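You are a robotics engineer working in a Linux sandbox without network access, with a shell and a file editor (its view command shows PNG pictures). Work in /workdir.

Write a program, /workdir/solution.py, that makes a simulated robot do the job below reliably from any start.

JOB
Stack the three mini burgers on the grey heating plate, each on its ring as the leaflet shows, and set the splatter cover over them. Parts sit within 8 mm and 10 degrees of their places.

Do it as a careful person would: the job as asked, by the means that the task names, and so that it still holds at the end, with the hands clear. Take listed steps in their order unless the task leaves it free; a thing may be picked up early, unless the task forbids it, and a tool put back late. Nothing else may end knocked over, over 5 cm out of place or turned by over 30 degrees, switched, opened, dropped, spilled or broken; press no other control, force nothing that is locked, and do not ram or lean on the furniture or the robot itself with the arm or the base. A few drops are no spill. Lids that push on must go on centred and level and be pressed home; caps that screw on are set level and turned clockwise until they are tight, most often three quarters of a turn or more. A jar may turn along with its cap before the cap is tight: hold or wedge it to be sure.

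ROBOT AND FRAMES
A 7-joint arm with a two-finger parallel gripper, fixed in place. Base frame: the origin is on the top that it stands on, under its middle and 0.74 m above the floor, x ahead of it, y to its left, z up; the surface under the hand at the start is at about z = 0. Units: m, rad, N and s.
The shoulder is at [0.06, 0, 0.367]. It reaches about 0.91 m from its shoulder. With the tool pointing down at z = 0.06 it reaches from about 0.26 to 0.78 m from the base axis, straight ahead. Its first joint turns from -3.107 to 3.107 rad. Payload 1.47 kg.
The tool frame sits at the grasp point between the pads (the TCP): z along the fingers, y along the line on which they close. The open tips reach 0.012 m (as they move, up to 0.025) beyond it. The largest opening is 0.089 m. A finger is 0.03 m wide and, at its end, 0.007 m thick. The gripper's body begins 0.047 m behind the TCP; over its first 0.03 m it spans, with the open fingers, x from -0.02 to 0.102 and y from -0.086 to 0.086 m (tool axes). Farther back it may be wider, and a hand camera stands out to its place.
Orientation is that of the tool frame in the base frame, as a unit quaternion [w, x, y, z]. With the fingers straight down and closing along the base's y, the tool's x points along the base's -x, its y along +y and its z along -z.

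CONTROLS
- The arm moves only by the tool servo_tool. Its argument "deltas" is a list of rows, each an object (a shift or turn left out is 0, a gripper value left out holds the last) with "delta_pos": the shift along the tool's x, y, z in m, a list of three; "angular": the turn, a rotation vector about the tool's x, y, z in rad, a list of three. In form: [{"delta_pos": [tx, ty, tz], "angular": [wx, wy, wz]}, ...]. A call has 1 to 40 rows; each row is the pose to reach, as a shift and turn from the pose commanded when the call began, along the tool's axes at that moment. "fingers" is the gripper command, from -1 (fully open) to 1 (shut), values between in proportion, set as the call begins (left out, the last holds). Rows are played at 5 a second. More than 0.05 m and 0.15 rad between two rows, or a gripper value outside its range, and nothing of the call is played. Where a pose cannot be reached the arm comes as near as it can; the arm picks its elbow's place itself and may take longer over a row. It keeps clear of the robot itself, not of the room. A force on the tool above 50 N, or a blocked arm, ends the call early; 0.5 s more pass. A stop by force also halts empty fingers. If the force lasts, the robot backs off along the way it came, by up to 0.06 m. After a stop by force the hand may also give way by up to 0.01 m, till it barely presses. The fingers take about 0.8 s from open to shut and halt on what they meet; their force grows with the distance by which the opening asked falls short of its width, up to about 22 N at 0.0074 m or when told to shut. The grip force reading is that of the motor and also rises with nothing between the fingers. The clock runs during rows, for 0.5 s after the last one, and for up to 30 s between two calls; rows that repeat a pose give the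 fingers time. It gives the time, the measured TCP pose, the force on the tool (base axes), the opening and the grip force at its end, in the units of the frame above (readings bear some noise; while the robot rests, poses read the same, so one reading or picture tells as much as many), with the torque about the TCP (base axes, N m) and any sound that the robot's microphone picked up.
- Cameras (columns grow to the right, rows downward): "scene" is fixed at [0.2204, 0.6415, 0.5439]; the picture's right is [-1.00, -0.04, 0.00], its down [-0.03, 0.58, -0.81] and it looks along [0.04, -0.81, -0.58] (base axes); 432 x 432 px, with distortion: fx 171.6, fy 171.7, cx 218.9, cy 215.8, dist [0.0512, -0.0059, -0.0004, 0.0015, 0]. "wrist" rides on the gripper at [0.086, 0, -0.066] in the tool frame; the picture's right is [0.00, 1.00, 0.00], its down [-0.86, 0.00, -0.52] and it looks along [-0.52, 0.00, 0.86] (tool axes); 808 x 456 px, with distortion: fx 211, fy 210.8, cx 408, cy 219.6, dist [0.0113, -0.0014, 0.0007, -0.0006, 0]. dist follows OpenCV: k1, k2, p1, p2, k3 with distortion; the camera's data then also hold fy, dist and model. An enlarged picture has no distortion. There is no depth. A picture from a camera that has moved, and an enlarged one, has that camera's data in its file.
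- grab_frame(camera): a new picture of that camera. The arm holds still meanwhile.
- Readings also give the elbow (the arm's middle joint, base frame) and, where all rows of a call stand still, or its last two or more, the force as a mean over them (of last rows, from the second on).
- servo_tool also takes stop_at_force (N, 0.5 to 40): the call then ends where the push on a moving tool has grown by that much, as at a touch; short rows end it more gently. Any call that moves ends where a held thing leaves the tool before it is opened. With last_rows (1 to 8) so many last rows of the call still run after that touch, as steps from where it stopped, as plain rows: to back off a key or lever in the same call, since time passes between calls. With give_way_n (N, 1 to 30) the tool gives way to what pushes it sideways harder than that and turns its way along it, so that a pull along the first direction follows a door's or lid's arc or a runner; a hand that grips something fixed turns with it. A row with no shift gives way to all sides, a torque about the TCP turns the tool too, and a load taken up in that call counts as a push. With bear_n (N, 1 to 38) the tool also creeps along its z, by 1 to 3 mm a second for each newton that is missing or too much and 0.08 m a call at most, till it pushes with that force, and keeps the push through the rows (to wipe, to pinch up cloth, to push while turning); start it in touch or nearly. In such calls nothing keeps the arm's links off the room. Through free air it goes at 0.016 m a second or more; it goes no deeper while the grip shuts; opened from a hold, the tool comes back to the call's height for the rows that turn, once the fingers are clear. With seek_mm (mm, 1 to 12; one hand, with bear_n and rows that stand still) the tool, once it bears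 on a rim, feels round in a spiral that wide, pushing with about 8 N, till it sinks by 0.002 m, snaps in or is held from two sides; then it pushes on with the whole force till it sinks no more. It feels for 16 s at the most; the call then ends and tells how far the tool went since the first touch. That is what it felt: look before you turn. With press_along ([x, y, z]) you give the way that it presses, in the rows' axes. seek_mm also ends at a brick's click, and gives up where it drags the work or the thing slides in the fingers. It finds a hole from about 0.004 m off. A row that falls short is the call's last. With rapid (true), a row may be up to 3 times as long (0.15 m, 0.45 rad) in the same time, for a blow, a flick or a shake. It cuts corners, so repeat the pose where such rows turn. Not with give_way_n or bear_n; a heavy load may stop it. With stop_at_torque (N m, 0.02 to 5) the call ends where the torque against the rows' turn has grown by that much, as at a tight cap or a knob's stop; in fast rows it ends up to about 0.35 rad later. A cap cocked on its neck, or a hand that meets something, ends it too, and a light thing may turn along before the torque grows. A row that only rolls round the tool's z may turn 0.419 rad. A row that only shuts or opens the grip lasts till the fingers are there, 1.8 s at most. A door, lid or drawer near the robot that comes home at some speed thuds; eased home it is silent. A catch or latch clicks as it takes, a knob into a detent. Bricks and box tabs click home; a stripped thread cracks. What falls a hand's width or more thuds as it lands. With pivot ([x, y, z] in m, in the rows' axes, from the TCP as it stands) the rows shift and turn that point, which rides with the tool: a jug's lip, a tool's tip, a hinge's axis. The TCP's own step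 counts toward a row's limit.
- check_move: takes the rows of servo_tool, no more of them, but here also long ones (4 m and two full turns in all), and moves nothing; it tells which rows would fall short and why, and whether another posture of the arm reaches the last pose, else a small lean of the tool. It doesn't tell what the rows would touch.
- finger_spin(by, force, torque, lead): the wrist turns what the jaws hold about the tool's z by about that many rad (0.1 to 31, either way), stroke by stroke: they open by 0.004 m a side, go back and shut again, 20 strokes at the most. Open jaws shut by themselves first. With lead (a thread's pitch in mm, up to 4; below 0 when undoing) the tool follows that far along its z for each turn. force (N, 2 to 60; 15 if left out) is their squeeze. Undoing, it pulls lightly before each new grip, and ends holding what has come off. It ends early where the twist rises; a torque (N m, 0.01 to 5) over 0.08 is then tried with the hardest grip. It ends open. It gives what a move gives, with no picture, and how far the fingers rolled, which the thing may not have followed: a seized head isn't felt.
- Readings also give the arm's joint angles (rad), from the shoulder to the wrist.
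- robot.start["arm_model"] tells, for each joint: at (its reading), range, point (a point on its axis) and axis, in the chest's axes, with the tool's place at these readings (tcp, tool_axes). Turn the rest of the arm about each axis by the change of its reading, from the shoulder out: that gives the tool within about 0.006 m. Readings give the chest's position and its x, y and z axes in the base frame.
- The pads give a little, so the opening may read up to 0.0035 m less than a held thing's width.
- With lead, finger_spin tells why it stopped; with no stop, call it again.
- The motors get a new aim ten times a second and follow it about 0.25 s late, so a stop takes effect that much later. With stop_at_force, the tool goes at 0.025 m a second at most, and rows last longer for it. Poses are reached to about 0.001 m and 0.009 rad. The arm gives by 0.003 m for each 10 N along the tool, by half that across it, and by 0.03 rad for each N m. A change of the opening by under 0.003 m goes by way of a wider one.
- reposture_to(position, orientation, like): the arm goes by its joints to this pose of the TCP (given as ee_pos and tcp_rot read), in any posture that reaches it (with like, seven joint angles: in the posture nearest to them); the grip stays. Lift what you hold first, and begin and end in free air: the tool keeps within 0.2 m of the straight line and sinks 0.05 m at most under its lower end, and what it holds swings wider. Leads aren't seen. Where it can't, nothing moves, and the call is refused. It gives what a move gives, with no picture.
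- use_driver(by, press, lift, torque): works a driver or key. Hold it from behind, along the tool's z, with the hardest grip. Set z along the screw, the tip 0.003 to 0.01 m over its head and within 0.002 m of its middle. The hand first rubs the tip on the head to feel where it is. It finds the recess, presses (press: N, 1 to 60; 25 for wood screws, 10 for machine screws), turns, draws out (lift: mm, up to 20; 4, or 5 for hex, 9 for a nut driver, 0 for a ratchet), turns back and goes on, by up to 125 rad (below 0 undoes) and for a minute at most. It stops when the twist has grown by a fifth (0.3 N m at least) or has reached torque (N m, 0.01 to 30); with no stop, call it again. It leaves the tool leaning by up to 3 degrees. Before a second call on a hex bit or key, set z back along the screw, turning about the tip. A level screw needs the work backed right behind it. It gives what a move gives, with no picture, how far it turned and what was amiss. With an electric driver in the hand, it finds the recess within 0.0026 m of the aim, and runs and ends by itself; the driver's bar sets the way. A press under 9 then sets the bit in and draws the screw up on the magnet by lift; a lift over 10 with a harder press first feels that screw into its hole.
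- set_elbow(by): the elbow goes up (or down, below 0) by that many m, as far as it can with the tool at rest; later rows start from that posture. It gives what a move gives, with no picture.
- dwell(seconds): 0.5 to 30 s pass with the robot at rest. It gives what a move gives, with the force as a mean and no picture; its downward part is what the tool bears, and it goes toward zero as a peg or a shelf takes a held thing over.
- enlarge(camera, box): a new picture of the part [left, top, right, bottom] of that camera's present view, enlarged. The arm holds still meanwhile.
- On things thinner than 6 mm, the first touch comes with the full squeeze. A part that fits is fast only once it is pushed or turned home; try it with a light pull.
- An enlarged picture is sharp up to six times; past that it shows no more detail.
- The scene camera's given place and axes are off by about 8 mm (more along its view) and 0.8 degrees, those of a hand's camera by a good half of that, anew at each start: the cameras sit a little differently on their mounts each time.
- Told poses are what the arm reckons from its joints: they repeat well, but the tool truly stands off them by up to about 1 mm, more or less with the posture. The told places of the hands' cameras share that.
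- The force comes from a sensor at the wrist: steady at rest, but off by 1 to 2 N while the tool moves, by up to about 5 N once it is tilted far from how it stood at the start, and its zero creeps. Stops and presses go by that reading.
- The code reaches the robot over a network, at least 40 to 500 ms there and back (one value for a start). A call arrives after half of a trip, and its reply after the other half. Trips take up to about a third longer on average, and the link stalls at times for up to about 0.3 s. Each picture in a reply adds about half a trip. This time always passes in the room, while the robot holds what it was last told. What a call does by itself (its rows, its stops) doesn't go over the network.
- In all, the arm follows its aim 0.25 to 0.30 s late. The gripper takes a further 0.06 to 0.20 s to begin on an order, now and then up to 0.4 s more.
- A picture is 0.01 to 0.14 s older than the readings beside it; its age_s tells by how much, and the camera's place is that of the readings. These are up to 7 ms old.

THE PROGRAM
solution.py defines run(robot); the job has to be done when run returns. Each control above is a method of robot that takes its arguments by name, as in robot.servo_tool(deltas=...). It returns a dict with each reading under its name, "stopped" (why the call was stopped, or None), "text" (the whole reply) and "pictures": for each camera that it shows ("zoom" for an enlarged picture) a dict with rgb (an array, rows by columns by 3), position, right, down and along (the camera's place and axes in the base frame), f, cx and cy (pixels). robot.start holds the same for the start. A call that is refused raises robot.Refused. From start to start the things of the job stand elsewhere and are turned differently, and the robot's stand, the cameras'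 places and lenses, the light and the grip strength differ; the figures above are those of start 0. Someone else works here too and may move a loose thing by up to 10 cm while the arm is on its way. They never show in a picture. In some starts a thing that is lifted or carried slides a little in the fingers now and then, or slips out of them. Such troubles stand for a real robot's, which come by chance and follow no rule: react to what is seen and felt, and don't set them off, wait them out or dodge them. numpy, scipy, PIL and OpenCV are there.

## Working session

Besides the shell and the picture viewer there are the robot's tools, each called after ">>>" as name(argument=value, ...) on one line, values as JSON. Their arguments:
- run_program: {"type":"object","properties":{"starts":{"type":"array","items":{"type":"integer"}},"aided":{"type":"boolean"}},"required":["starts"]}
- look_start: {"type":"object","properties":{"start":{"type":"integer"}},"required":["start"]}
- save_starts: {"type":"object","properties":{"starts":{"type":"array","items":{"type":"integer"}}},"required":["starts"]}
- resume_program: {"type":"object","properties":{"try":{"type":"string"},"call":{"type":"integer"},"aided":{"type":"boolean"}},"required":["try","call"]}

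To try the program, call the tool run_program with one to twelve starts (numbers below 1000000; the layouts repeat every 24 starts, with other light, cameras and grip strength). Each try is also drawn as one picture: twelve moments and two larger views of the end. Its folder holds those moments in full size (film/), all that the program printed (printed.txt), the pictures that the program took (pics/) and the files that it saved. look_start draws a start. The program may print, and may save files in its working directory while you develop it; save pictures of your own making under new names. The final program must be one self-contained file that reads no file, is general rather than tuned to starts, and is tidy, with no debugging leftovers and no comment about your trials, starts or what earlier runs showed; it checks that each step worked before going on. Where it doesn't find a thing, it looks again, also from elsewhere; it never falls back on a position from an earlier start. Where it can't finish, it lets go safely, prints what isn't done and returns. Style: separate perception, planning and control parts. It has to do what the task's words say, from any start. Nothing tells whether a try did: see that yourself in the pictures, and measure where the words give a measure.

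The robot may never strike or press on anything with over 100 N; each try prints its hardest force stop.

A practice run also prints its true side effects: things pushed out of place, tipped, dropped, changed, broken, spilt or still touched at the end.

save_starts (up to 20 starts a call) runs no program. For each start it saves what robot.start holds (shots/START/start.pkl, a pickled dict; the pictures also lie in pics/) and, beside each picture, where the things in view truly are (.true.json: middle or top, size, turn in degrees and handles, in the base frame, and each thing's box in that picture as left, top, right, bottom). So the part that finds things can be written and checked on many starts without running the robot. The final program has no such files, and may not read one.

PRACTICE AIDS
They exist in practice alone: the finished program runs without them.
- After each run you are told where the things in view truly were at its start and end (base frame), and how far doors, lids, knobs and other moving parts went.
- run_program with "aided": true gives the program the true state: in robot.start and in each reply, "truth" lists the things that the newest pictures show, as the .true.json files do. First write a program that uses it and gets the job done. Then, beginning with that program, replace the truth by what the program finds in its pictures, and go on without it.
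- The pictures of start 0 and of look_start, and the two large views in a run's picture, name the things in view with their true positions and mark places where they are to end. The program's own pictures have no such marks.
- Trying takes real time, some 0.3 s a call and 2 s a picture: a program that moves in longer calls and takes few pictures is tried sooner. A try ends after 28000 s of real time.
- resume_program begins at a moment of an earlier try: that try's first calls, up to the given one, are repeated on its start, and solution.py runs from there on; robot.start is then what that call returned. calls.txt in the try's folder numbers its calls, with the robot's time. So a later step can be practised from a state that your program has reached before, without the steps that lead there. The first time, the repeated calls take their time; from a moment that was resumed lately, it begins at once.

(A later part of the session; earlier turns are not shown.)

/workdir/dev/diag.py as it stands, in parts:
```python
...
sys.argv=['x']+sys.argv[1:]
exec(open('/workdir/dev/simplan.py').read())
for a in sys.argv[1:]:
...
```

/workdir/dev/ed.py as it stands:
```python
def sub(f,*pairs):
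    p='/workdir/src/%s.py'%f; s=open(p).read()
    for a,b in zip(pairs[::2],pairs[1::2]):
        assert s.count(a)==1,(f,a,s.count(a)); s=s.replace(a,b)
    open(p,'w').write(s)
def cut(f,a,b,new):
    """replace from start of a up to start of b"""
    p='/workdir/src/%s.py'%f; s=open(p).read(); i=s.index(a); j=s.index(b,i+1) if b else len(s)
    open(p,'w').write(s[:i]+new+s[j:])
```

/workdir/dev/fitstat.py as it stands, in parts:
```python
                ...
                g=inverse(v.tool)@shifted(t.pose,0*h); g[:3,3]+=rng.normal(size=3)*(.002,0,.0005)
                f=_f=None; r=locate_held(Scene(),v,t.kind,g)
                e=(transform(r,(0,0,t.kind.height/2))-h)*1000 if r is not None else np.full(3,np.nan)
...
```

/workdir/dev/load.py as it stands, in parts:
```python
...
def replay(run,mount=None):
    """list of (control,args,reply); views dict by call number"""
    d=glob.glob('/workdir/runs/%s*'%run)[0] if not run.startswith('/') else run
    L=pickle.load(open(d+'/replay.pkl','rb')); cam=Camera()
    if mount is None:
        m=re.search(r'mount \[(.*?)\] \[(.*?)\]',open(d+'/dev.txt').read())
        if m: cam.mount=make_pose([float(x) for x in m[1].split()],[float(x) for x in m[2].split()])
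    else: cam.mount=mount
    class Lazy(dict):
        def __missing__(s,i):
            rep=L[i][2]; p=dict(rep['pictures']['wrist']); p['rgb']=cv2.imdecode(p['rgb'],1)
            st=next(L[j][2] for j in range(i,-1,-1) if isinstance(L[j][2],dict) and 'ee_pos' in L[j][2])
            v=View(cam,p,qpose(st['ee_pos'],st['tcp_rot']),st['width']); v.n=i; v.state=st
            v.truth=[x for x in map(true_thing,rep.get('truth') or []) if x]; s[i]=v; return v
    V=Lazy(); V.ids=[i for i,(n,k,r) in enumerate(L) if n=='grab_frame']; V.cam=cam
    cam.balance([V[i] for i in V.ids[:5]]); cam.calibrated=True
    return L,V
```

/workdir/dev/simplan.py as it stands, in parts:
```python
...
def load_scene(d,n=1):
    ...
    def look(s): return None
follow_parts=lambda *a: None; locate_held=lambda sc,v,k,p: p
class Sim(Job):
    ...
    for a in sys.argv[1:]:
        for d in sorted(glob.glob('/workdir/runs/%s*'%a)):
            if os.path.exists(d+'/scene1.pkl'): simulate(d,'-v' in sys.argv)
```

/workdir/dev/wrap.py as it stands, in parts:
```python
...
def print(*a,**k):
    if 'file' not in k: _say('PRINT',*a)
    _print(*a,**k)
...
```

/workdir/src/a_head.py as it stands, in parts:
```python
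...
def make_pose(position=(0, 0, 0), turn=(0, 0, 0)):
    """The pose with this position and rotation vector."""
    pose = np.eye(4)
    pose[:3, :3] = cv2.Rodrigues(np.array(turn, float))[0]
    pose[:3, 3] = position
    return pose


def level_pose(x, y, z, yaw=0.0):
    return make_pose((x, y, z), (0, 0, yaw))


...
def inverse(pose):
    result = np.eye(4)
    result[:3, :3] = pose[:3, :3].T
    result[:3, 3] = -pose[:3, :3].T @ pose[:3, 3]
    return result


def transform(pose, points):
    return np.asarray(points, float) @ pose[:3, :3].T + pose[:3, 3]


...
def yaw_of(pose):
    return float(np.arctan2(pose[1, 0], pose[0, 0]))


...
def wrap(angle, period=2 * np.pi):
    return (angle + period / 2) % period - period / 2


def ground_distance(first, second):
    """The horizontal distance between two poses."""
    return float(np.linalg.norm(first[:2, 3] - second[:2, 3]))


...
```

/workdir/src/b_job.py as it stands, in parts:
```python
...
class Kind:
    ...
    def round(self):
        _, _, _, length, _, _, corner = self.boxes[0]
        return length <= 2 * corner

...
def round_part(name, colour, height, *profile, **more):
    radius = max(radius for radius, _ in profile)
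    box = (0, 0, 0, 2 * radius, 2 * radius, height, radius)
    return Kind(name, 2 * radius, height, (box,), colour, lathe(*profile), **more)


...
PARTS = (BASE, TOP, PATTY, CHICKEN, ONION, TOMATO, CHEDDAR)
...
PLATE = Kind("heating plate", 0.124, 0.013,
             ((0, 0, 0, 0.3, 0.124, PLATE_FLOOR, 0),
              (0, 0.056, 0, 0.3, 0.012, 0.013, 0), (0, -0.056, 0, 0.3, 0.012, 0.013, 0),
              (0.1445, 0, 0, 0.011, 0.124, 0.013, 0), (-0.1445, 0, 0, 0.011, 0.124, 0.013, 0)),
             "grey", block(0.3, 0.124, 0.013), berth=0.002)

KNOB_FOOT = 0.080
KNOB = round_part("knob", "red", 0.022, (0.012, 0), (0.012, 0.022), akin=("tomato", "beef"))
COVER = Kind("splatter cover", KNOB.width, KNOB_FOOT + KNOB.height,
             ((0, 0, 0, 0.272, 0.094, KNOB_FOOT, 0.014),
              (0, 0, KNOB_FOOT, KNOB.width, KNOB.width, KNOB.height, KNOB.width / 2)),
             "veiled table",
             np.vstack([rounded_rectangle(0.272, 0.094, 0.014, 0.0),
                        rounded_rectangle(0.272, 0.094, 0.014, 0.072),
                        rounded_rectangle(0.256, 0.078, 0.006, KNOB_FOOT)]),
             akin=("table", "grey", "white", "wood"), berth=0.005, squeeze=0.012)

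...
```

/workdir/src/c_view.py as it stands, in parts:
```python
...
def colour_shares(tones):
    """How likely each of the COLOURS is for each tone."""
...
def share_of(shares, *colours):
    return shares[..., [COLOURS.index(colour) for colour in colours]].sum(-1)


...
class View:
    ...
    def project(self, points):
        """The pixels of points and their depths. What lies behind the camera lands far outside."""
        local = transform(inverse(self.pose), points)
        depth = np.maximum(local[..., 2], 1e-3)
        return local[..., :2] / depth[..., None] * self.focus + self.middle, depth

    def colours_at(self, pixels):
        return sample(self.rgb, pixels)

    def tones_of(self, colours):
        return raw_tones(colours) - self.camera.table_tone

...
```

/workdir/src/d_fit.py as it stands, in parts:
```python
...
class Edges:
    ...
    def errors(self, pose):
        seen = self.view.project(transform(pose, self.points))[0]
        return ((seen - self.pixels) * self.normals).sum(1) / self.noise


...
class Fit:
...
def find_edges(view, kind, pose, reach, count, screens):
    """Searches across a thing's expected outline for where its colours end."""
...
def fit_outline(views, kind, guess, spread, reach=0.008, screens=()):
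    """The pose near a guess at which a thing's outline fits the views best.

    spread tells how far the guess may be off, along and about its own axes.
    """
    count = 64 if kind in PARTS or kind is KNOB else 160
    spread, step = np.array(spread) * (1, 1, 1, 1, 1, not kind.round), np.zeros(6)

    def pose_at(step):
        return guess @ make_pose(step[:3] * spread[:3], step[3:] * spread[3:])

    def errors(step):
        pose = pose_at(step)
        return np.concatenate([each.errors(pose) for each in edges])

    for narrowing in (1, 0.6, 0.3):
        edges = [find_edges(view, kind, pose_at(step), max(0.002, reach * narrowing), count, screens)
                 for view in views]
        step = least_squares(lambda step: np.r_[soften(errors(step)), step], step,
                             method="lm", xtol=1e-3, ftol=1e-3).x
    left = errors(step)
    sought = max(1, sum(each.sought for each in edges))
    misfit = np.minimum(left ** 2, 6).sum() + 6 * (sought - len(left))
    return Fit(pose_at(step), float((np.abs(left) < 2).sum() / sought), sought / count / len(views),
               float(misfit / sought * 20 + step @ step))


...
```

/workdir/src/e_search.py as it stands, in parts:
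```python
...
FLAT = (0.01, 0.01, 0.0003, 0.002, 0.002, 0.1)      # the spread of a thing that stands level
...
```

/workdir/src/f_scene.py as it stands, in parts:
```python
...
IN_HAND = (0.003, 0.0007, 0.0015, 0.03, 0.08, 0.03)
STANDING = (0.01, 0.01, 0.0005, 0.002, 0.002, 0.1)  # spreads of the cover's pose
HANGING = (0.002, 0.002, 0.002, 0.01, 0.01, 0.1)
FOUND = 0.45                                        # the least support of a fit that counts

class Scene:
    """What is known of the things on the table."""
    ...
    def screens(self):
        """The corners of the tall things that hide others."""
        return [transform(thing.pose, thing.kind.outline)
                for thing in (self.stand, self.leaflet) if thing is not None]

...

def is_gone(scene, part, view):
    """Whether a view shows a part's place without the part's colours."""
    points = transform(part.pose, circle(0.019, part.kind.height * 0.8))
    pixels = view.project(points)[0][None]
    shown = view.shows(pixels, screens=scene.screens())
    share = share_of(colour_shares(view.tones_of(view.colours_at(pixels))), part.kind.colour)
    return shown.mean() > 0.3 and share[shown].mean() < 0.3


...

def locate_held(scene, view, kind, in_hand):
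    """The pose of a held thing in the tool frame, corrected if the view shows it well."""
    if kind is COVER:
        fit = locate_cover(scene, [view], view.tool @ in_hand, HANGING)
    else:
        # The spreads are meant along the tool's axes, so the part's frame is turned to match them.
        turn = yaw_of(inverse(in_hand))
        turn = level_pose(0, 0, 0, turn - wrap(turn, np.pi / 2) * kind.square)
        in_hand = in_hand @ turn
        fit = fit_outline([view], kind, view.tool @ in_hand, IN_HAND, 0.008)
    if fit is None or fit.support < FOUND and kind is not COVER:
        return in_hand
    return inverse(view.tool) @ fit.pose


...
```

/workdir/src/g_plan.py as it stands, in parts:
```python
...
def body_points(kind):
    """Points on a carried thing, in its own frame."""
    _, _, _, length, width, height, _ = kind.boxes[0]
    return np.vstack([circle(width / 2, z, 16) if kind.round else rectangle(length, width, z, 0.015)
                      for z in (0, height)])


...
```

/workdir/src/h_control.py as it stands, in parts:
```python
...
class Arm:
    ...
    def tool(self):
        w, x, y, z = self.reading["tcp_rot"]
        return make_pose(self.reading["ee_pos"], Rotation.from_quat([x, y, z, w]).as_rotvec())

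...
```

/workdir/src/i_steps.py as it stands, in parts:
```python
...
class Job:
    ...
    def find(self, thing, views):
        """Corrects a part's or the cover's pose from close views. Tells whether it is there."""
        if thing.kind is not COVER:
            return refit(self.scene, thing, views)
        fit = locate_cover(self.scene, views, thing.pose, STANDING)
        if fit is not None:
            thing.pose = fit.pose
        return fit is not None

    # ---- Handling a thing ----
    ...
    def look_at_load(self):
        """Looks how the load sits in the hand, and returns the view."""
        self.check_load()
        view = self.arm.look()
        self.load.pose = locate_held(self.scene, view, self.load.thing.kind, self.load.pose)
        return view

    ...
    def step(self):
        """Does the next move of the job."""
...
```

View /workdir/dev/a.png

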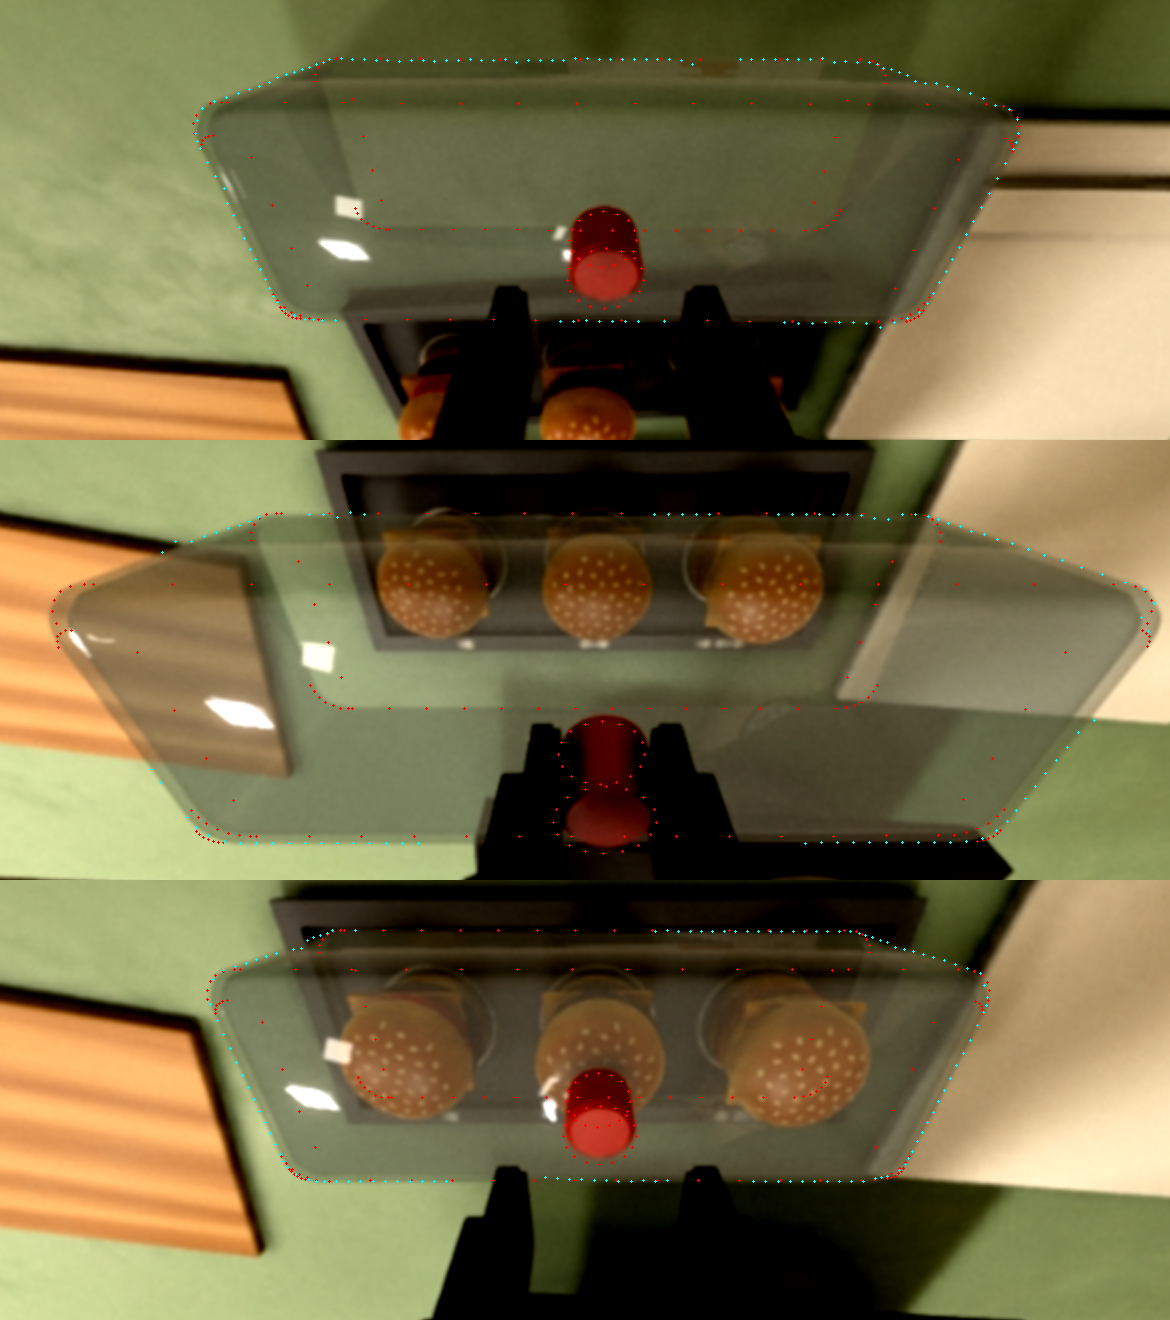

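```bash
cd /workdir && python - <<'EOF'
import sys; sys.path.insert(0,'dev')
from ed import *
sub('b_job','''KNOB = round_part("knob", "red", 0.022, (0.012, 0), (0.012, 0.022), akin=("tomato", "beef"))''',
'''KNOB = round_part("knob", "red", 0.022, (0.012, 0), (0.012, 0.019), (0.0105, 0.0215),
                  akin=("tomato", "beef"))''',
'akin=("table", "grey", "white", "wood"), berth','akin=("table", "grey", "white", "wood", "beef", "black"), berth')
sub('d_fit','''    spread tells how far the guess may be off, along and about its own axes.
''','''    spread tells how far the guess may be off, along and about its own axes. The cover swings
    about its knob.
''','''        return guess @ make_pose(step[:3] * spread[:3], step[3:] * spread[3:])
''','''        return guess @ pivot @ make_pose(step[:3] * spread[:3], step[3:] * spread[3:]) @ inverse(pivot)
''','''
    def pose_at(step):''','''    pivot = TO_KNOB if kind is COVER else np.eye(4)

    def pose_at(step):''')
sub('b_job','KNOB_FOOT = 0.080\n','KNOB_FOOT = 0.080\nTO_KNOB = make_pose((0, 0, KNOB_FOOT))\n')
cut('f_scene','def locate_held(',None,'''def fit_turned(views, kind, guess, spread, screens=()):
    """The best fit of a thing that may be turned some degrees from a guess."""
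    return min((fit_outline(views, kind, guess @ level_pose(0, 0, 0, turn), spread, 0.008, screens)
                for turn in ((0,) if kind.round else (0, -0.07, 0.07))), key=lambda fit: fit.cost)


def locate_held(view, kind, in_hand):
    """The pose of a held thing in the tool frame, corrected if the view shows it well."""
    # The spreads are meant along the tool's axes, so a part's frame is turned to match them.
    if kind is not COVER:
        turn = yaw_of(inverse(in_hand))
        in_hand = in_hand @ level_pose(0, 0, 0, turn - wrap(turn, np.pi / 2) * kind.square)
    fit = fit_turned([view], kind, view.tool @ in_hand, HANGING if kind is COVER else IN_HAND)
    return inverse(view.tool) @ fit.pose if fit.support > FOUND else in_hand


def locate_cover(scene, views, guess):
    """The standing cover's pose, or None: its knob tells where it is, its outline how it is turned."""
    knob = fit_outline(views, KNOB, guess @ TO_KNOB, FLAT, 0.008, scene.screens())
    if knob.support < FOUND:
        return None
    fit = fit_turned(views, COVER, knob.pose @ inverse(TO_KNOB), AT_KNOB, scene.screens())
    return fit.pose if fit.support > 0.3 else None
''')
sub('f_scene','''STANDING = (0.01, 0.01, 0.0005, 0.002, 0.002, 0.1)  # spreads of the cover's pose
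HANGING = (0.002, 0.002, 0.002, 0.01, 0.01, 0.1)
''','''AT_KNOB = (0.001, 0.001, 0.0005, 0.002, 0.002, 0.1)  # spreads of the cover's pose
HANGING = (0.002, 0.002, 0.003, 0.03, 0.015, 0.1)
''','''    share = share_of(colour_shares(view.tones_of(view.colours_at(pixels))), part.kind.colour)
''','''    shares = colour_shares(view.tones_of(view.colours_at(pixels)))
    share = share_of(shares, part.kind.colour, *(part.kind.akin if surely else ()))
''','def is_gone(scene, part, view):','def is_gone(scene, part, view, surely=False):')
sub('i_steps','''        fit = locate_cover(self.scene, views, thing.pose, STANDING)
        if fit is not None:
            thing.pose = fit.pose
        return fit is not None
''','''        pose = locate_cover(self.scene, views, thing.pose)
        if pose is not None:
            thing.pose = pose
        return pose is not None
''','locate_held(self.scene, view, self.load','locate_held(view, self.load')
s=open('dev/fitstat.py').read().replace('locate_held(Scene(),v','locate_held(v'); open('dev/fitstat.py','w').write(s)
s=open('dev/simplan.py').read().replace('locate_held=lambda sc,v,k,p','locate_held=lambda v,k,p'); open('dev/simplan.py','w').write(s)
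EOF
cat > /tmp/p.py <<'EOF'
import sys; sys.argv=['x']
exec(open('/workdir/dev/simplan.py').read())
for run in ('016_start22','016_start17','010'):
    L,V=replay(run); d=glob.glob('/workdir/runs/%s*'%run)[0]; sc=load_scene(d,1)
    ids=[int(x) for x in re.findall(r'#(\d+) held',open(d+'/dev.txt').read())]
    for i in ids:
        v=V[i]; p=sc.plate.pose
        if ground_distance(v.tool,p)>.12: continue
        f=fit_outline([v],PLATE,p,FLAT,.008,sc.screens()); o='%s %d sight %.2f free %.2f %s %.1f'%(run,i,f.sight,f.support,((f.pose-p)[:2,3]*1000).round(1),np.degrees(wrap(yaw_of(f.pose)-yaw_of(p))))
        for sh in ((0,0,0,0),(.005,0,0,0),(0,.005,0,0),(.02,.02,0,0),(.05,0,0,0)):
            e=find_edges(v,PLATE,p@level_pose(*sh),.006,160,sc.screens()); P=transform(p@level_pose(*sh),e.points); err=np.abs(e.errors(p@level_pose(*sh)))*e.noise*v.project(P)[1]/v.focus[0]
            o+=' | %.2f'%((err<.003).sum()/max(1,e.sought))
        # top of the stack
        T=[t for t in v.truth if t.kind in PARTS and np.linalg.norm(t.centre[:2]-v.tool[:2,3])<.03]; T.sort(key=lambda t:t.centre[2])
        if len(T)>1:
            t,h=T[-2],T[-1]; scr=sc.screens()+[transform(h.pose,body_points(h.kind))]
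            f=fit_outline([v],t.kind,t.pose,FLAT,.008,scr); o+='  top %s sup %.2f sight %.2f %s'%(t.kind.name[:8],f.support,f.sight,((f.pose-t.pose)[:2,3]*1000).round(1))
        print(o)
EOF
python /tmp/p.py | cut -c5-
```

```text
start22 104 sight 0.62 free 0.73 [-0.7 11.1] -0.1 | 0.72 | 0.66 | 0.42 | 0.32 | 0.57
start22 147 sight 0.74 free 0.77 [-0.1  0.8] 0.0 | 0.79 | 0.55 | 0.24 | 0.08 | 0.50
start22 169 sight 0.78 free 0.81 [0.  0.6] -0.0 | 0.81 | 0.55 | 0.39 | 0.15 | 0.46
start22 191 sight 0.85 free 0.62 [-2.2  1.1] 0.1 | 0.79 | 0.58 | 0.32 | 0.27 | 0.46
start22 215 sight 0.56 free 0.82 [0.1 1.2] -0.0 | 0.83 | 0.71 | 0.17 | 0.28 | 0.50  top bun base sup 0.97 sight 0.62 [ 0.2 -0.2]
start22 235 sight 0.88 free 0.70 [-0.8  1. ] 0.0 | 0.80 | 0.57 | 0.24 | 0.25 | 0.46  top bun base sup 1.00 sight 0.66 [-0.4  0.5]
start22 256 sight 0.78 free 0.78 [0.2 0.3] 0.1 | 0.79 | 0.55 | 0.28 | 0.07 | 0.46  top bun base sup 0.97 sight 0.61 [-0.2 -0.2]
start22 276 sight 1.00 free 0.62 [-3.1  0.9] 0.1 | 0.56 | 0.34 | 0.55 | 0.19 | 0.21  top chicken  sup 0.94 sight 0.84 [1.  0.3]
start22 294 sight 0.89 free 0.70 [-1.   0.4] 0.3 | 0.79 | 0.51 | 0.38 | 0.06 | 0.40  top patty sup 0.86 sight 0.69 [ 0.7 -0.4]
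start22 314 sight 0.63 free 0.81 [0.3 0.5] 0.0 | 0.83 | 0.50 | 0.34 | 0.18 | 0.41  top patty sup 0.93 sight 0.67 [-0.7  0.1]
start22 333 sight 1.00 free 0.53 [-2.7  0.8] 0.1 | 0.54 | 0.36 | 0.28 | 0.15 | 0.30  top onion ri sup 1.00 sight 0.92 [0.4 0.3]
start22 356 sight 0.80 free 0.69 [-0.3  0.6] -0.0 | 0.72 | 0.52 | 0.18 | 0.03 | 0.41  top cheddar  sup 1.00 sight 0.67 [-0.5 -0.1]
start22 377 sight 0.87 free 0.76 [-0.4 -0.1] -0.0 | 0.75 | 0.58 | 0.19 | 0.07 | 0.49  top cheddar  sup 1.00 sight 0.66 [-1.  -0.5]
start22 409 sight 0.73 free 0.66 [0.5 0.7] 0.1 | 0.71 | 0.45 | 0.24 | 0.15 | 0.33  top tomato s sup 1.00 sight 0.64 [-0.2 -1. ]
start22 428 sight 0.89 free 0.75 [-0.6  0.2] -0.1 | 0.75 | 0.54 | 0.22 | 0.06 | 0.46  top patty sup 0.79 sight 0.67 [-0.9 -0.3]
start22 444 sight 0.77 free 0.50 [-0.7  1.3] -0.2 | 0.50 | 0.42 | 0.08 | 0.09 | 0.41  top cheddar  sup 0.98 sight 0.72 [-0.8  0.1]
start22 493 sight 1.00 free 0.75 [-0.3 -0.6] -0.0 | 0.90 | 0.69 | 0.31 | 0.00 | 0.56  top patty sup 0.00 sight 0.02 [0. 0.]
start17 37 sight 0.57 free 0.73 [ 0.7 -0.6] 0.3 | 0.75 | 0.68 | 0.34 | 0.44 | 0.69
start17 81 sight 0.72 free 0.66 [-0.5  0.6] 0.6 | 0.71 | 0.59 | 0.31 | 0.34 | 0.56
start17 106 sight 0.71 free 0.73 [-0.3 -0. ] 0.1 | 0.76 | 0.56 | 0.23 | 0.09 | 0.44
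start17 122 sight 0.79 free 0.79 [-0.1  0.3] 0.1 | 0.80 | 0.66 | 0.21 | 0.28 | 0.54  top bun base sup 0.89 sight 0.59 [0.4 0.9]
start17 139 sight 0.65 free 0.74 [ 0.8 -0.7] 0.3 | 0.74 | 0.65 | 0.38 | 0.42 | 0.63  top bun base sup 1.00 sight 0.58 [0.6 0.6]
start17 155 sight 0.54 free 0.78 [0.  1.8] -0.1 | 0.83 | 0.55 | 0.27 | 0.04 | 0.38  top bun base sup 0.97 sight 0.58 [1.1 1. ]
start17 171 sight 0.51 free 0.90 [ 0.8 -0.8] -0.4 | 1.00 | 1.00 | 0.30 | 0.08 | 0.79  top patty sup 0.90 sight 0.62 [1.3 0.1]
start17 189 sight 0.77 free 0.76 [-0.2  1.3] -0.0 | 0.80 | 0.58 | 0.23 | 0.03 | 0.48  top chicken  sup 1.00 sight 0.62 [1.  0.8]
start17 207 sight 0.88 free 0.61 [-1.7 -0.3] 0.1 | 0.73 | 0.54 | 0.24 | 0.05 | 0.44  top patty sup 0.95 sight 0.62 [0.9 0.9]
31 sight 0.80 free 0.82 [-0.5  0.2] 0.2 | 0.87 | 0.56 | 0.31 | 0.31 | 0.50
51 sight 0.79 free 0.71 [-1.8  0.6] 0.2 | 0.80 | 0.48 | 0.37 | 0.12 | 0.37
88 sight 0.59 free 0.86 [0.1 0.9] 0.1 | 0.87 | 0.66 | 0.20 | 0.26 | 0.59
103 sight 0.69 free 0.63 [0.1 1.5] 0.2 | 0.65 | 0.45 | 0.24 | 0.31 | 0.38
105 sight 0.79 free 0.73 [0.  0.4] 0.2 | 0.77 | 0.56 | 0.26 | 0.25 | 0.50
132 sight 0.58 free 0.75 [0.1 2.1] 0.2 | 0.82 | 0.80 | 0.02 | 0.04 | 0.65
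159 sight 0.66 free 0.57 [ 0.  -0.7] 0.0 | 0.58 | 0.58 | 0.01 | 0.27 | 0.46  top bun base sup 1.00 sight 0.94 [0.2 0.9]
282 sight 0.69 free 0.78 [-4.  -0.2] 0.1 | 0.33 | 0.07 | 0.29 | 0.07 | 0.05
294 sight 0.79 free 0.64 [-0.2 -1.2] -0.0 | 0.81 | 0.64 | 0.16 | 0.12 | 0.57  top bun base sup 1.00 sight 0.55 [-0.8  1.2]
316 sight 0.76 free 0.70 [-1.2  0.9] 0.0 | 0.75 | 0.48 | 0.25 | 0.06 | 0.37  top bun base sup 1.00 sight 0.61 [0.1 0. ]
348 sight 0.91 free 0.69 [-2.3  0.1] 0.1 | 0.86 | 0.55 | 0.45 | 0.16 | 0.45  top chicken  sup 0.96 sight 0.75 [ 1.2 -0.1]
378 sight 0.91 free 0.59 [-3.2  0.6] 0.1 | 0.42 | 0.13 | 0.41 | 0.17 | 0.07  top patty sup 0.90 sight 0.77 [ 1.6 -0.4]
399 sight 0.88 free 0.55 [-1.3  0.2] 0.4 | 0.69 | 0.46 | 0.36 | 0.01 | 0.41  top patty sup 0.95 sight 0.62 [ 0.7 -0.2]
418 sight 0.96 free 0.66 [-3.3  0.4] 0.0 | 0.50 | 0.22 | 0.46 | 0.14 | 0.16  top onion ri sup 1.00 sight 0.84 [ 0.3 -0.2]
438 sight 0.94 free 0.50 [-3.1  0.3] 0.2 | 0.38 | 0.17 | 0.34 | 0.06 | 0.11  top cheddar  sup 1.00 sight 0.73 [0.5 0.3]
453 sight 0.91 free 0.51 [-3.2 -0.2] 0.1 | 0.38 | 0.16 | 0.33 | 0.05 | 0.12  top cheddar  sup 1.00 sight 0.69 [ 0.4 -0.1]
455 sight 0.87 free 0.52 [-2.1 -0. ] 0.1 | 0.70 | 0.49 | 0.32 | 0.06 | 0.40  top cheddar  sup 1.00 sight 0.73 [0.3 0.2]
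```

```bash
cd /workdir && wc -l src/*.py && cat src/i_steps.py
```

```text
  124 src/a_head.py
  154 src/b_job.py
  135 src/c_view.py
  211 src/d_fit.py
  123 src/e_search.py
  246 src/f_scene.py
  325 src/g_plan.py
   85 src/h_control.py
  401 src/i_steps.py
 1804 total


# =============================================================================
# The job's steps
# =============================================================================

SURVEY_BEARINGS = np.array([-1.4, -0.7, 0.0, 0.7, 1.4])
MOST_TROUBLES = 14


class Job:
    """Surveys the table, builds the burgers layer by layer and covers them."""

    def __init__(self, robot):
        self.arm, self.scene = Arm(robot), Scene()
        self.planner = Planner(Kinematics(robot.start), self.scene)
        self.load = None
        self.settings = Counter()       # how often a part was set on each (ring, layer)
        self.covered = False

    # ---- Moving about ----

    def go(self, goal):
        """Brings the hand to a pose through free air."""
        arm, planner = self.arm, self.planner
        for attempt in range(4):
            posture = planner.kinematics.solve(goal, arm.joints)
            near = difference(arm.tool, goal)[0] < 0.16 and posture is not None \
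                and is_like(posture, arm.joints)
            if near and attempt != 1 and planner.line_is_clear(arm.tool, goal, arm.opening, self.load):
                arrived = arm.slide(goal)
            else:
                route = next(planner.routes(arm.joints, goal, arm.opening, self.load), None)
                if route is None:
                    break
                arrived = all(self.sweep(joints) for joints in route)
            self.check_load()
            if arrived:
                return
        planner.shunned.append(goal)
        raise Trouble("the hand does not get where it should")

    def sweep(self, goal):
        """Moves the joints straight to a posture, or else the tool along the same way."""
        arm, chain = self.arm, self.planner.kinematics.chain
        stages = int(abs(goal[0] - arm.joints[0])) + 1
        for joints in np.linspace(arm.joints, goal, stages + 1)[1:]:
            try:
                arrived = arm.swing(chain(joints)[0], joints)
            except Trouble:
                count = int(np.abs(joints - arm.joints).max() / 0.4) + 1
                arrived = all(arm.slide(chain(each)[0])
                              for each in np.linspace(arm.joints, joints, count + 1)[1:])
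            if not arrived:
                return False
        return True

    def look_from(self, poses):
        """Views from those of the poses that the hand can get to."""
        views = []
        for pose in poses:
            if self.planner.room(pose, self.arm.opening, self.load) < 0.02 \
                    or self.planner.strain(pose) == np.inf:
                continue
            try:
                self.go(pose)
            except Trouble as trouble:
                print(f"A viewpoint is left out: {trouble}.")
                continue
            views.append(self.arm.look())
        return views

    def look_round(self, radius, z, lean, twist=0.0):
        """Views from a row of bearings, beginning at the nearer end."""
        bearings = SURVEY_BEARINGS[::-1] if bearing_of(self.arm.tool) > 0 else SURVEY_BEARINGS
        return self.look_from(hand_out(bearing, radius, z, lean) @ level_pose(0, 0, 0, twist)
                              for bearing in bearings)

    def look_at_plate(self, count=4):
        """Views of the plate from different sides and heights."""
        poses = []
        for along, z, twist, lean in ((0.0, 0.23, 0.0, 0.3), (0.06, 0.17, 1.6, 0.0),
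                                      (0.0, 0.16, 0.0, 0.0), (-0.06, 0.17, -1.6, 0.0))[:count]:
            spot = self.scene.plate.pose @ make_pose((along, 0, 0))
            radius = max(np.linalg.norm(spot[:2, 3] - SHOULDER), 0.26 + 0.25 * lean)
            poses.append(hand_out(bearing_of(spot), radius, z, lean) @ level_pose(0, 0, 0, twist))
        return self.look_from(poses)

    # ---- Finding things ----

    def survey(self):
        """Finds all things anew. The first time, it also calibrates the camera."""
        arm, scene = self.arm, self.scene
        first = not arm.camera.calibrated
        arm.set_fingers(WIDEST_OPENING)
        if first:
            self.go(hand_out(bearing_of(arm.tool), 0.44, 0.39, 0.45))
        views = self.look_round(0.44, 0.39, 0.45)
        if len(views) < 2:
            raise Trouble("the table cannot be surveyed")
        if first:
            arm.camera.balance(views)
            scene.plate = Thing(PLATE, sight_plate(scene, views))
            read_furniture(scene, views)
            read_cover(scene, views)
        views += self.measure_plate(views, calibrate=first)
        arm.camera.calibrated = True
        read_furniture(scene, views)
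        read_cover(scene, views)
        complete = read_parts(scene, views)
        while self.drop_disturbed(views):
            complete = read_parts(scene, views)
        for radius, z, lean, twist in ((0.28, 0.24, 0.0, 1.5), (0.58, 0.36, 0.5, 0.0)):
            if not complete:
                views += self.look_round(radius, z, lean, twist)
                complete = read_parts(scene, views)

    def measure_plate(self, wide_views, calibrate=False):
        """Measures the plate's pose, given views from afar. Returns the close views it took."""
        scene = self.scene
        if not calibrate:
            rough = sight_plate(scene, wide_views)
            turn = wrap(yaw_of(rough) - yaw_of(scene.plate.pose), np.pi)
            scene.move_plate(level_pose(*rough[:3, 3], yaw_of(scene.plate.pose) + turn))
        views = self.look_at_plate()
        if len(views) < 2:
            raise Trouble("the plate cannot be seen from near")
        fit = fit_plate(views + wide_views, scene.plate.pose, calibrate)
        if fit.support < FOUND:
            raise Trouble("the plate's outline does not fit")
        scene.move_plate(read_dots(views, fit.pose) if calibrate else fit.pose)
        return views

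    def drop_disturbed(self, views):
        """Takes the top parts that are no longer in their places off the burgers' lists."""
        scene, disturbed = self.scene, False
        for stack in filter(None, scene.stacks):
            top = Thing(stack[-1].kind, stack[-1].pose)
            if any(ground_distance(top.pose, part.pose) < 0.055 for part in scene.loose):
                continue
            nearest = best_views(scene, views, top, 2)
            if refit(scene, top, nearest, but=stack[-1]):
                moved = ground_distance(top.pose, stack[-1].pose) > 0.005
            else:
                moved = all(is_gone(scene, top, view) for view in nearest)
            if moved:
                stack.pop()
                disturbed = True
        return disturbed

    def check_plate(self, view):
        """Raises a Trouble if a view shows that the plate is not where it was."""
        pose = self.scene.plate.pose
        fit = fit_outline([view], PLATE, pose, FLAT, 0.008, self.scene.screens())
        if fit.sight > 0.3 and (fit.support < 0.3 or ground_distance(fit.pose, pose) > 0.0035
                                or abs(wrap(yaw_of(fit.pose) - yaw_of(pose))) > 0.03):
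            raise Trouble("the plate is not where it was")

    def find(self, thing, views):
        """Corrects a part's or the cover's pose from close views. Tells whether it is there."""
        if thing.kind is not COVER:
            return refit(self.scene, thing, views)
        pose = locate_cover(self.scene, views, thing.pose)
        if pose is not None:
            thing.pose = pose
        return pose is not None

    # ---- Handling a thing ----

    def plan_grip(self, thing, goal, near=None):
        grip = self.planner.grip(thing, goal, near)
        if grip is None:
            raise Trouble(f"there is no way to grip the {thing.kind.name}")
        return grip

    def approach(self, thing, goal):
        """Brings the open hand just above a thing, looking twice on the way. Returns the grip."""
        arm, opening = self.arm, thing.kind.width + SPARE_OPENING
        for _ in range(3):
            grip = self.plan_grip(thing, goal)
            self.go(self.planner.viewpoint(grip, arm.opening))
            far = arm.look()
            follow_parts(self.scene, far)
            if not self.find(thing, [far]):
                break
            if ground_distance(thing.pose, arm.tool) > 0.13:
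                continue
            grip = self.plan_grip(thing, goal, grip)
            arm.set_fingers(opening)
            self.go(backed(grip, ABOVE))
            close, before = arm.look(), thing.pose
            if not self.find(thing, [close]):
                follow_parts(self.scene, close)
            elif ground_distance(thing.pose, before) < 0.006 and self.find(thing, [far, close]):
                return self.plan_grip(thing, goal, grip)
        raise Trouble(f"the {thing.kind.name} is not where it was")

    def pick(self, thing, grip):
        """Grips a thing, lifts it and checks that it came along."""
        arm, kind = self.arm, thing.kind
        self.go(backed(grip, ABOVE))
        short = arm.feel_to(grip)
        if short > 0.004:
            self.planner.shunned.append(grip)
            arm.slide(backed(grip, HOVER))
            raise Trouble(f"a finger met something at the {kind.name}")
        if short:
            arm.slide(backed(arm.tool, 0.002))
        arm.set_fingers(kind.width - kind.squeeze, settle=2)
        in_hand = inverse(arm.tool) @ thing.pose
        in_hand[1, 3] = 0.0
        self.load = Load(thing, in_hand)
        self.check_load()
        self.carry(backed(grip, HOVER))

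    def check_load(self):
        """Raises a Trouble if the fingers have lost their load."""
        if self.load is not None and not self.arm.holds():
            name = self.load.thing.kind.name
            self.let_go()
            raise Lost(f"the {name} is not in the hand")

    def carry(self, goal):
        """Takes the load a short, straight way."""
        for _ in range(3):
            arrived = self.arm.slide(goal)
            self.check_load()
            if arrived:
                return
        raise Trouble("the hand does not get where it should")

    def look_at_load(self):
        """Looks how the load sits in the hand, and returns the view."""
        self.check_load()
        view = self.arm.look()
        self.load.pose = locate_held(view, self.load.thing.kind, self.load.pose)
        return view

    def let_go(self):
        """Opens the hand and notes its load as lying under it."""
        arm, thing = self.arm, self.load.thing
        pose = arm.tool @ self.load.pose
        arm.set_fingers(thing.kind.width + SPARE_OPENING)
        foot = COVER.outline[COVER.outline[:, 2] == 0] if thing.kind is COVER else np.zeros((1, 3))
        height = np.median(self.scene.ground(transform(pose, foot), but=thing))
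        thing.pose, self.load = level_pose(*pose[:2, 3], height, yaw_of(pose)), None

    def plan_set_down(self, goal, near=None):
        tool = self.planner.set_down(self.load, goal, near)[1]
        if tool is None:
            raise Trouble(f"there is no way to set the {self.load.thing.kind.name} down")
        return tool

    def put(self, goal):
        """Carries the load to a goal, sets it down gently and returns a view from above."""
        arm, thing = self.arm, self.load.thing
        tool = self.plan_set_down(goal)
        height = COVER_HOVER if thing.kind is COVER else HOVER
        self.go(raised(tool, height))
        view = self.look_at_load()
        if self.scene.plate.heights(goal[None, :3, 3])[0]:
            self.check_plate(view)
        tool = self.plan_set_down(goal, tool)
        if thing.kind is COVER:
            self.carry(raised(tool, height))
        self.carry(raised(tool, 0.018))
        arm.feel_to(raised(tool, 0.0003))
        self.let_go()
        arm.slide(raised(tool, HOVER))
        return arm.look()

    def transfer(self, thing, goal):
        """Moves a thing to a goal and looks where it came to lie."""
        grip = self.approach(thing, goal)
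        if self.adopt(thing):
            self.arm.slide(backed(self.arm.tool, 0.02))
            return
        self.pick(thing, grip)
        view = self.put(goal)
        if not self.find(thing, [view]):
            raise Lost(f"the {thing.kind.name} is not where it was set down")
        self.adopt(thing)

    # ---- The burgers and the cover ----

    def open_rings(self):
        """The rings that still lack their part of the leaflet's present step."""
        stacks = self.scene.stacks
        layer = min(map(len, stacks))
        return [ring for ring, stack in enumerate(stacks) if len(stack) == layer < len(RECIPES[ring])]

    def adopt(self, thing):
        """Counts a thing as done if it sits well in a place that waits for it."""
        scene = self.scene
        if thing.kind is COVER:
            seat = raised(scene.plate.pose, PLATE_FLOOR)
            self.covered = sits_at(thing, seat, 0.004, np.pi)
            return self.covered
        for ring in self.open_rings():
            stack = scene.stacks[ring]
            tolerance = min(0.003 + 0.001 * self.settings[ring, len(stack)], 0.0065)
            if RECIPES[ring][len(stack)] is thing.kind \
                    and sits_at(thing, scene.next_place(ring), tolerance, np.pi / 2):
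                scene.loose.remove(thing)
                stack.append(thing)
                return True
        return False

    def next_move(self):
        """The next part to move and its goal. What lies astray on the plate goes first."""
        scene, planner = self.scene, self.planner
        strays = [part for part in scene.loose if scene.lies_on_plate(part)]
        moves = [(part, ring) for ring in self.open_rings() for part in strays or scene.loose
                 if part.kind is RECIPES[ring][len(scene.stacks[ring])]
                 and all(other is part or ground_distance(other.pose, scene.next_place(ring)) > 0.062
                         for other in strays)]
        moves.sort(key=lambda move: ground_distance(move[0].pose, scene.next_place(move[1])))
        for part, ring in moves:
            if planner.grip(part, scene.next_place(ring)) is not None:
                self.settings[ring, len(scene.stacks[ring])] += 1
                return part, scene.next_place(ring)
        wanted = [part for part, _ in moves]
        in_the_way = [other for part in wanted for other in scene.loose
                      if ground_distance(part.pose, other.pose) < 0.14 and other not in wanted]
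        for part in strays + wanted + in_the_way:
            for place in planner.parking_places(part):
                if planner.grip(part, place) is not None:
                    return part, place
        raise Trouble("no part for the next step can be found or gripped")

    def step(self):
        """Does the next move of the job."""
        if self.open_rings():
            self.transfer(*self.next_move())
        elif self.drop_disturbed(self.look_at_plate(1)):
            raise Trouble("a burger has been disturbed")
        else:
            self.transfer(self.scene.cover, raised(self.scene.plate.pose, PLATE_FLOOR))

    def unload(self):
        """Sets down whatever the hand still holds, where it does no harm."""
        if self.load is None:
            return
        thing = self.load.thing
        for place in [thing.pose] + self.planner.parking_places(thing):
            try:
                if self.load is not None:
                    self.put(place)
            except Trouble as trouble:
                print(f"Setting down failed: {trouble}.")
        if self.load is not None:
            self.arm.feel_to(raised(self.arm.tool, -0.1))
            self.let_go()

    def withdraw(self):
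        """Takes the empty hand well above the table."""
        try:
            self.go(hand_out(bearing_of(self.arm.tool), 0.4, 0.32, 0.2))
        except Trouble:
            self.arm.slide(raised(self.arm.tool, 0.1))

    def work(self):
        """Works till the cover is on, surveying the table anew after a trouble."""
        surveyed, troubles = False, 0
        for _ in range(60):
            try:
                if not surveyed:
                    self.survey()
                    surveyed = True
                self.step()
            except Trouble as trouble:
                print(f"Trouble: {trouble}.")
                troubles += 1
                surveyed = surveyed and isinstance(trouble, Lost)
                self.unload()
            if self.covered or troubles == MOST_TROUBLES:
                break
        self.withdraw()

    def report(self):
        if self.covered:
            print("Done: the three burgers are stacked and covered.")
            return
        for ring, (recipe, stack) in enumerate(zip(RECIPES, self.scene.stacks), 1):
            if len(stack) < len(recipe):
                print(f"Not done: burger {ring} lacks", ", ".join(k.name for k in recipe[len(stack):]))
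        print("Not done: the cover is not in its place.")


def sits_at(thing, place, tolerance, period):
    """Whether a thing lies level at a place, and turned to it if it is not round."""
    turn = wrap(yaw_of(thing.pose) - yaw_of(place), period)
    return (ground_distance(thing.pose, place) < tolerance and tilt_of(thing.pose) < 0.08
            and abs(thing.pose[2, 3] - place[2, 3]) < 0.003
            and (abs(turn) < 0.09 or not (thing.kind.square or thing.kind is COVER)))


def run(robot):
    job = Job(robot)
    job.work()
    job.report()
```

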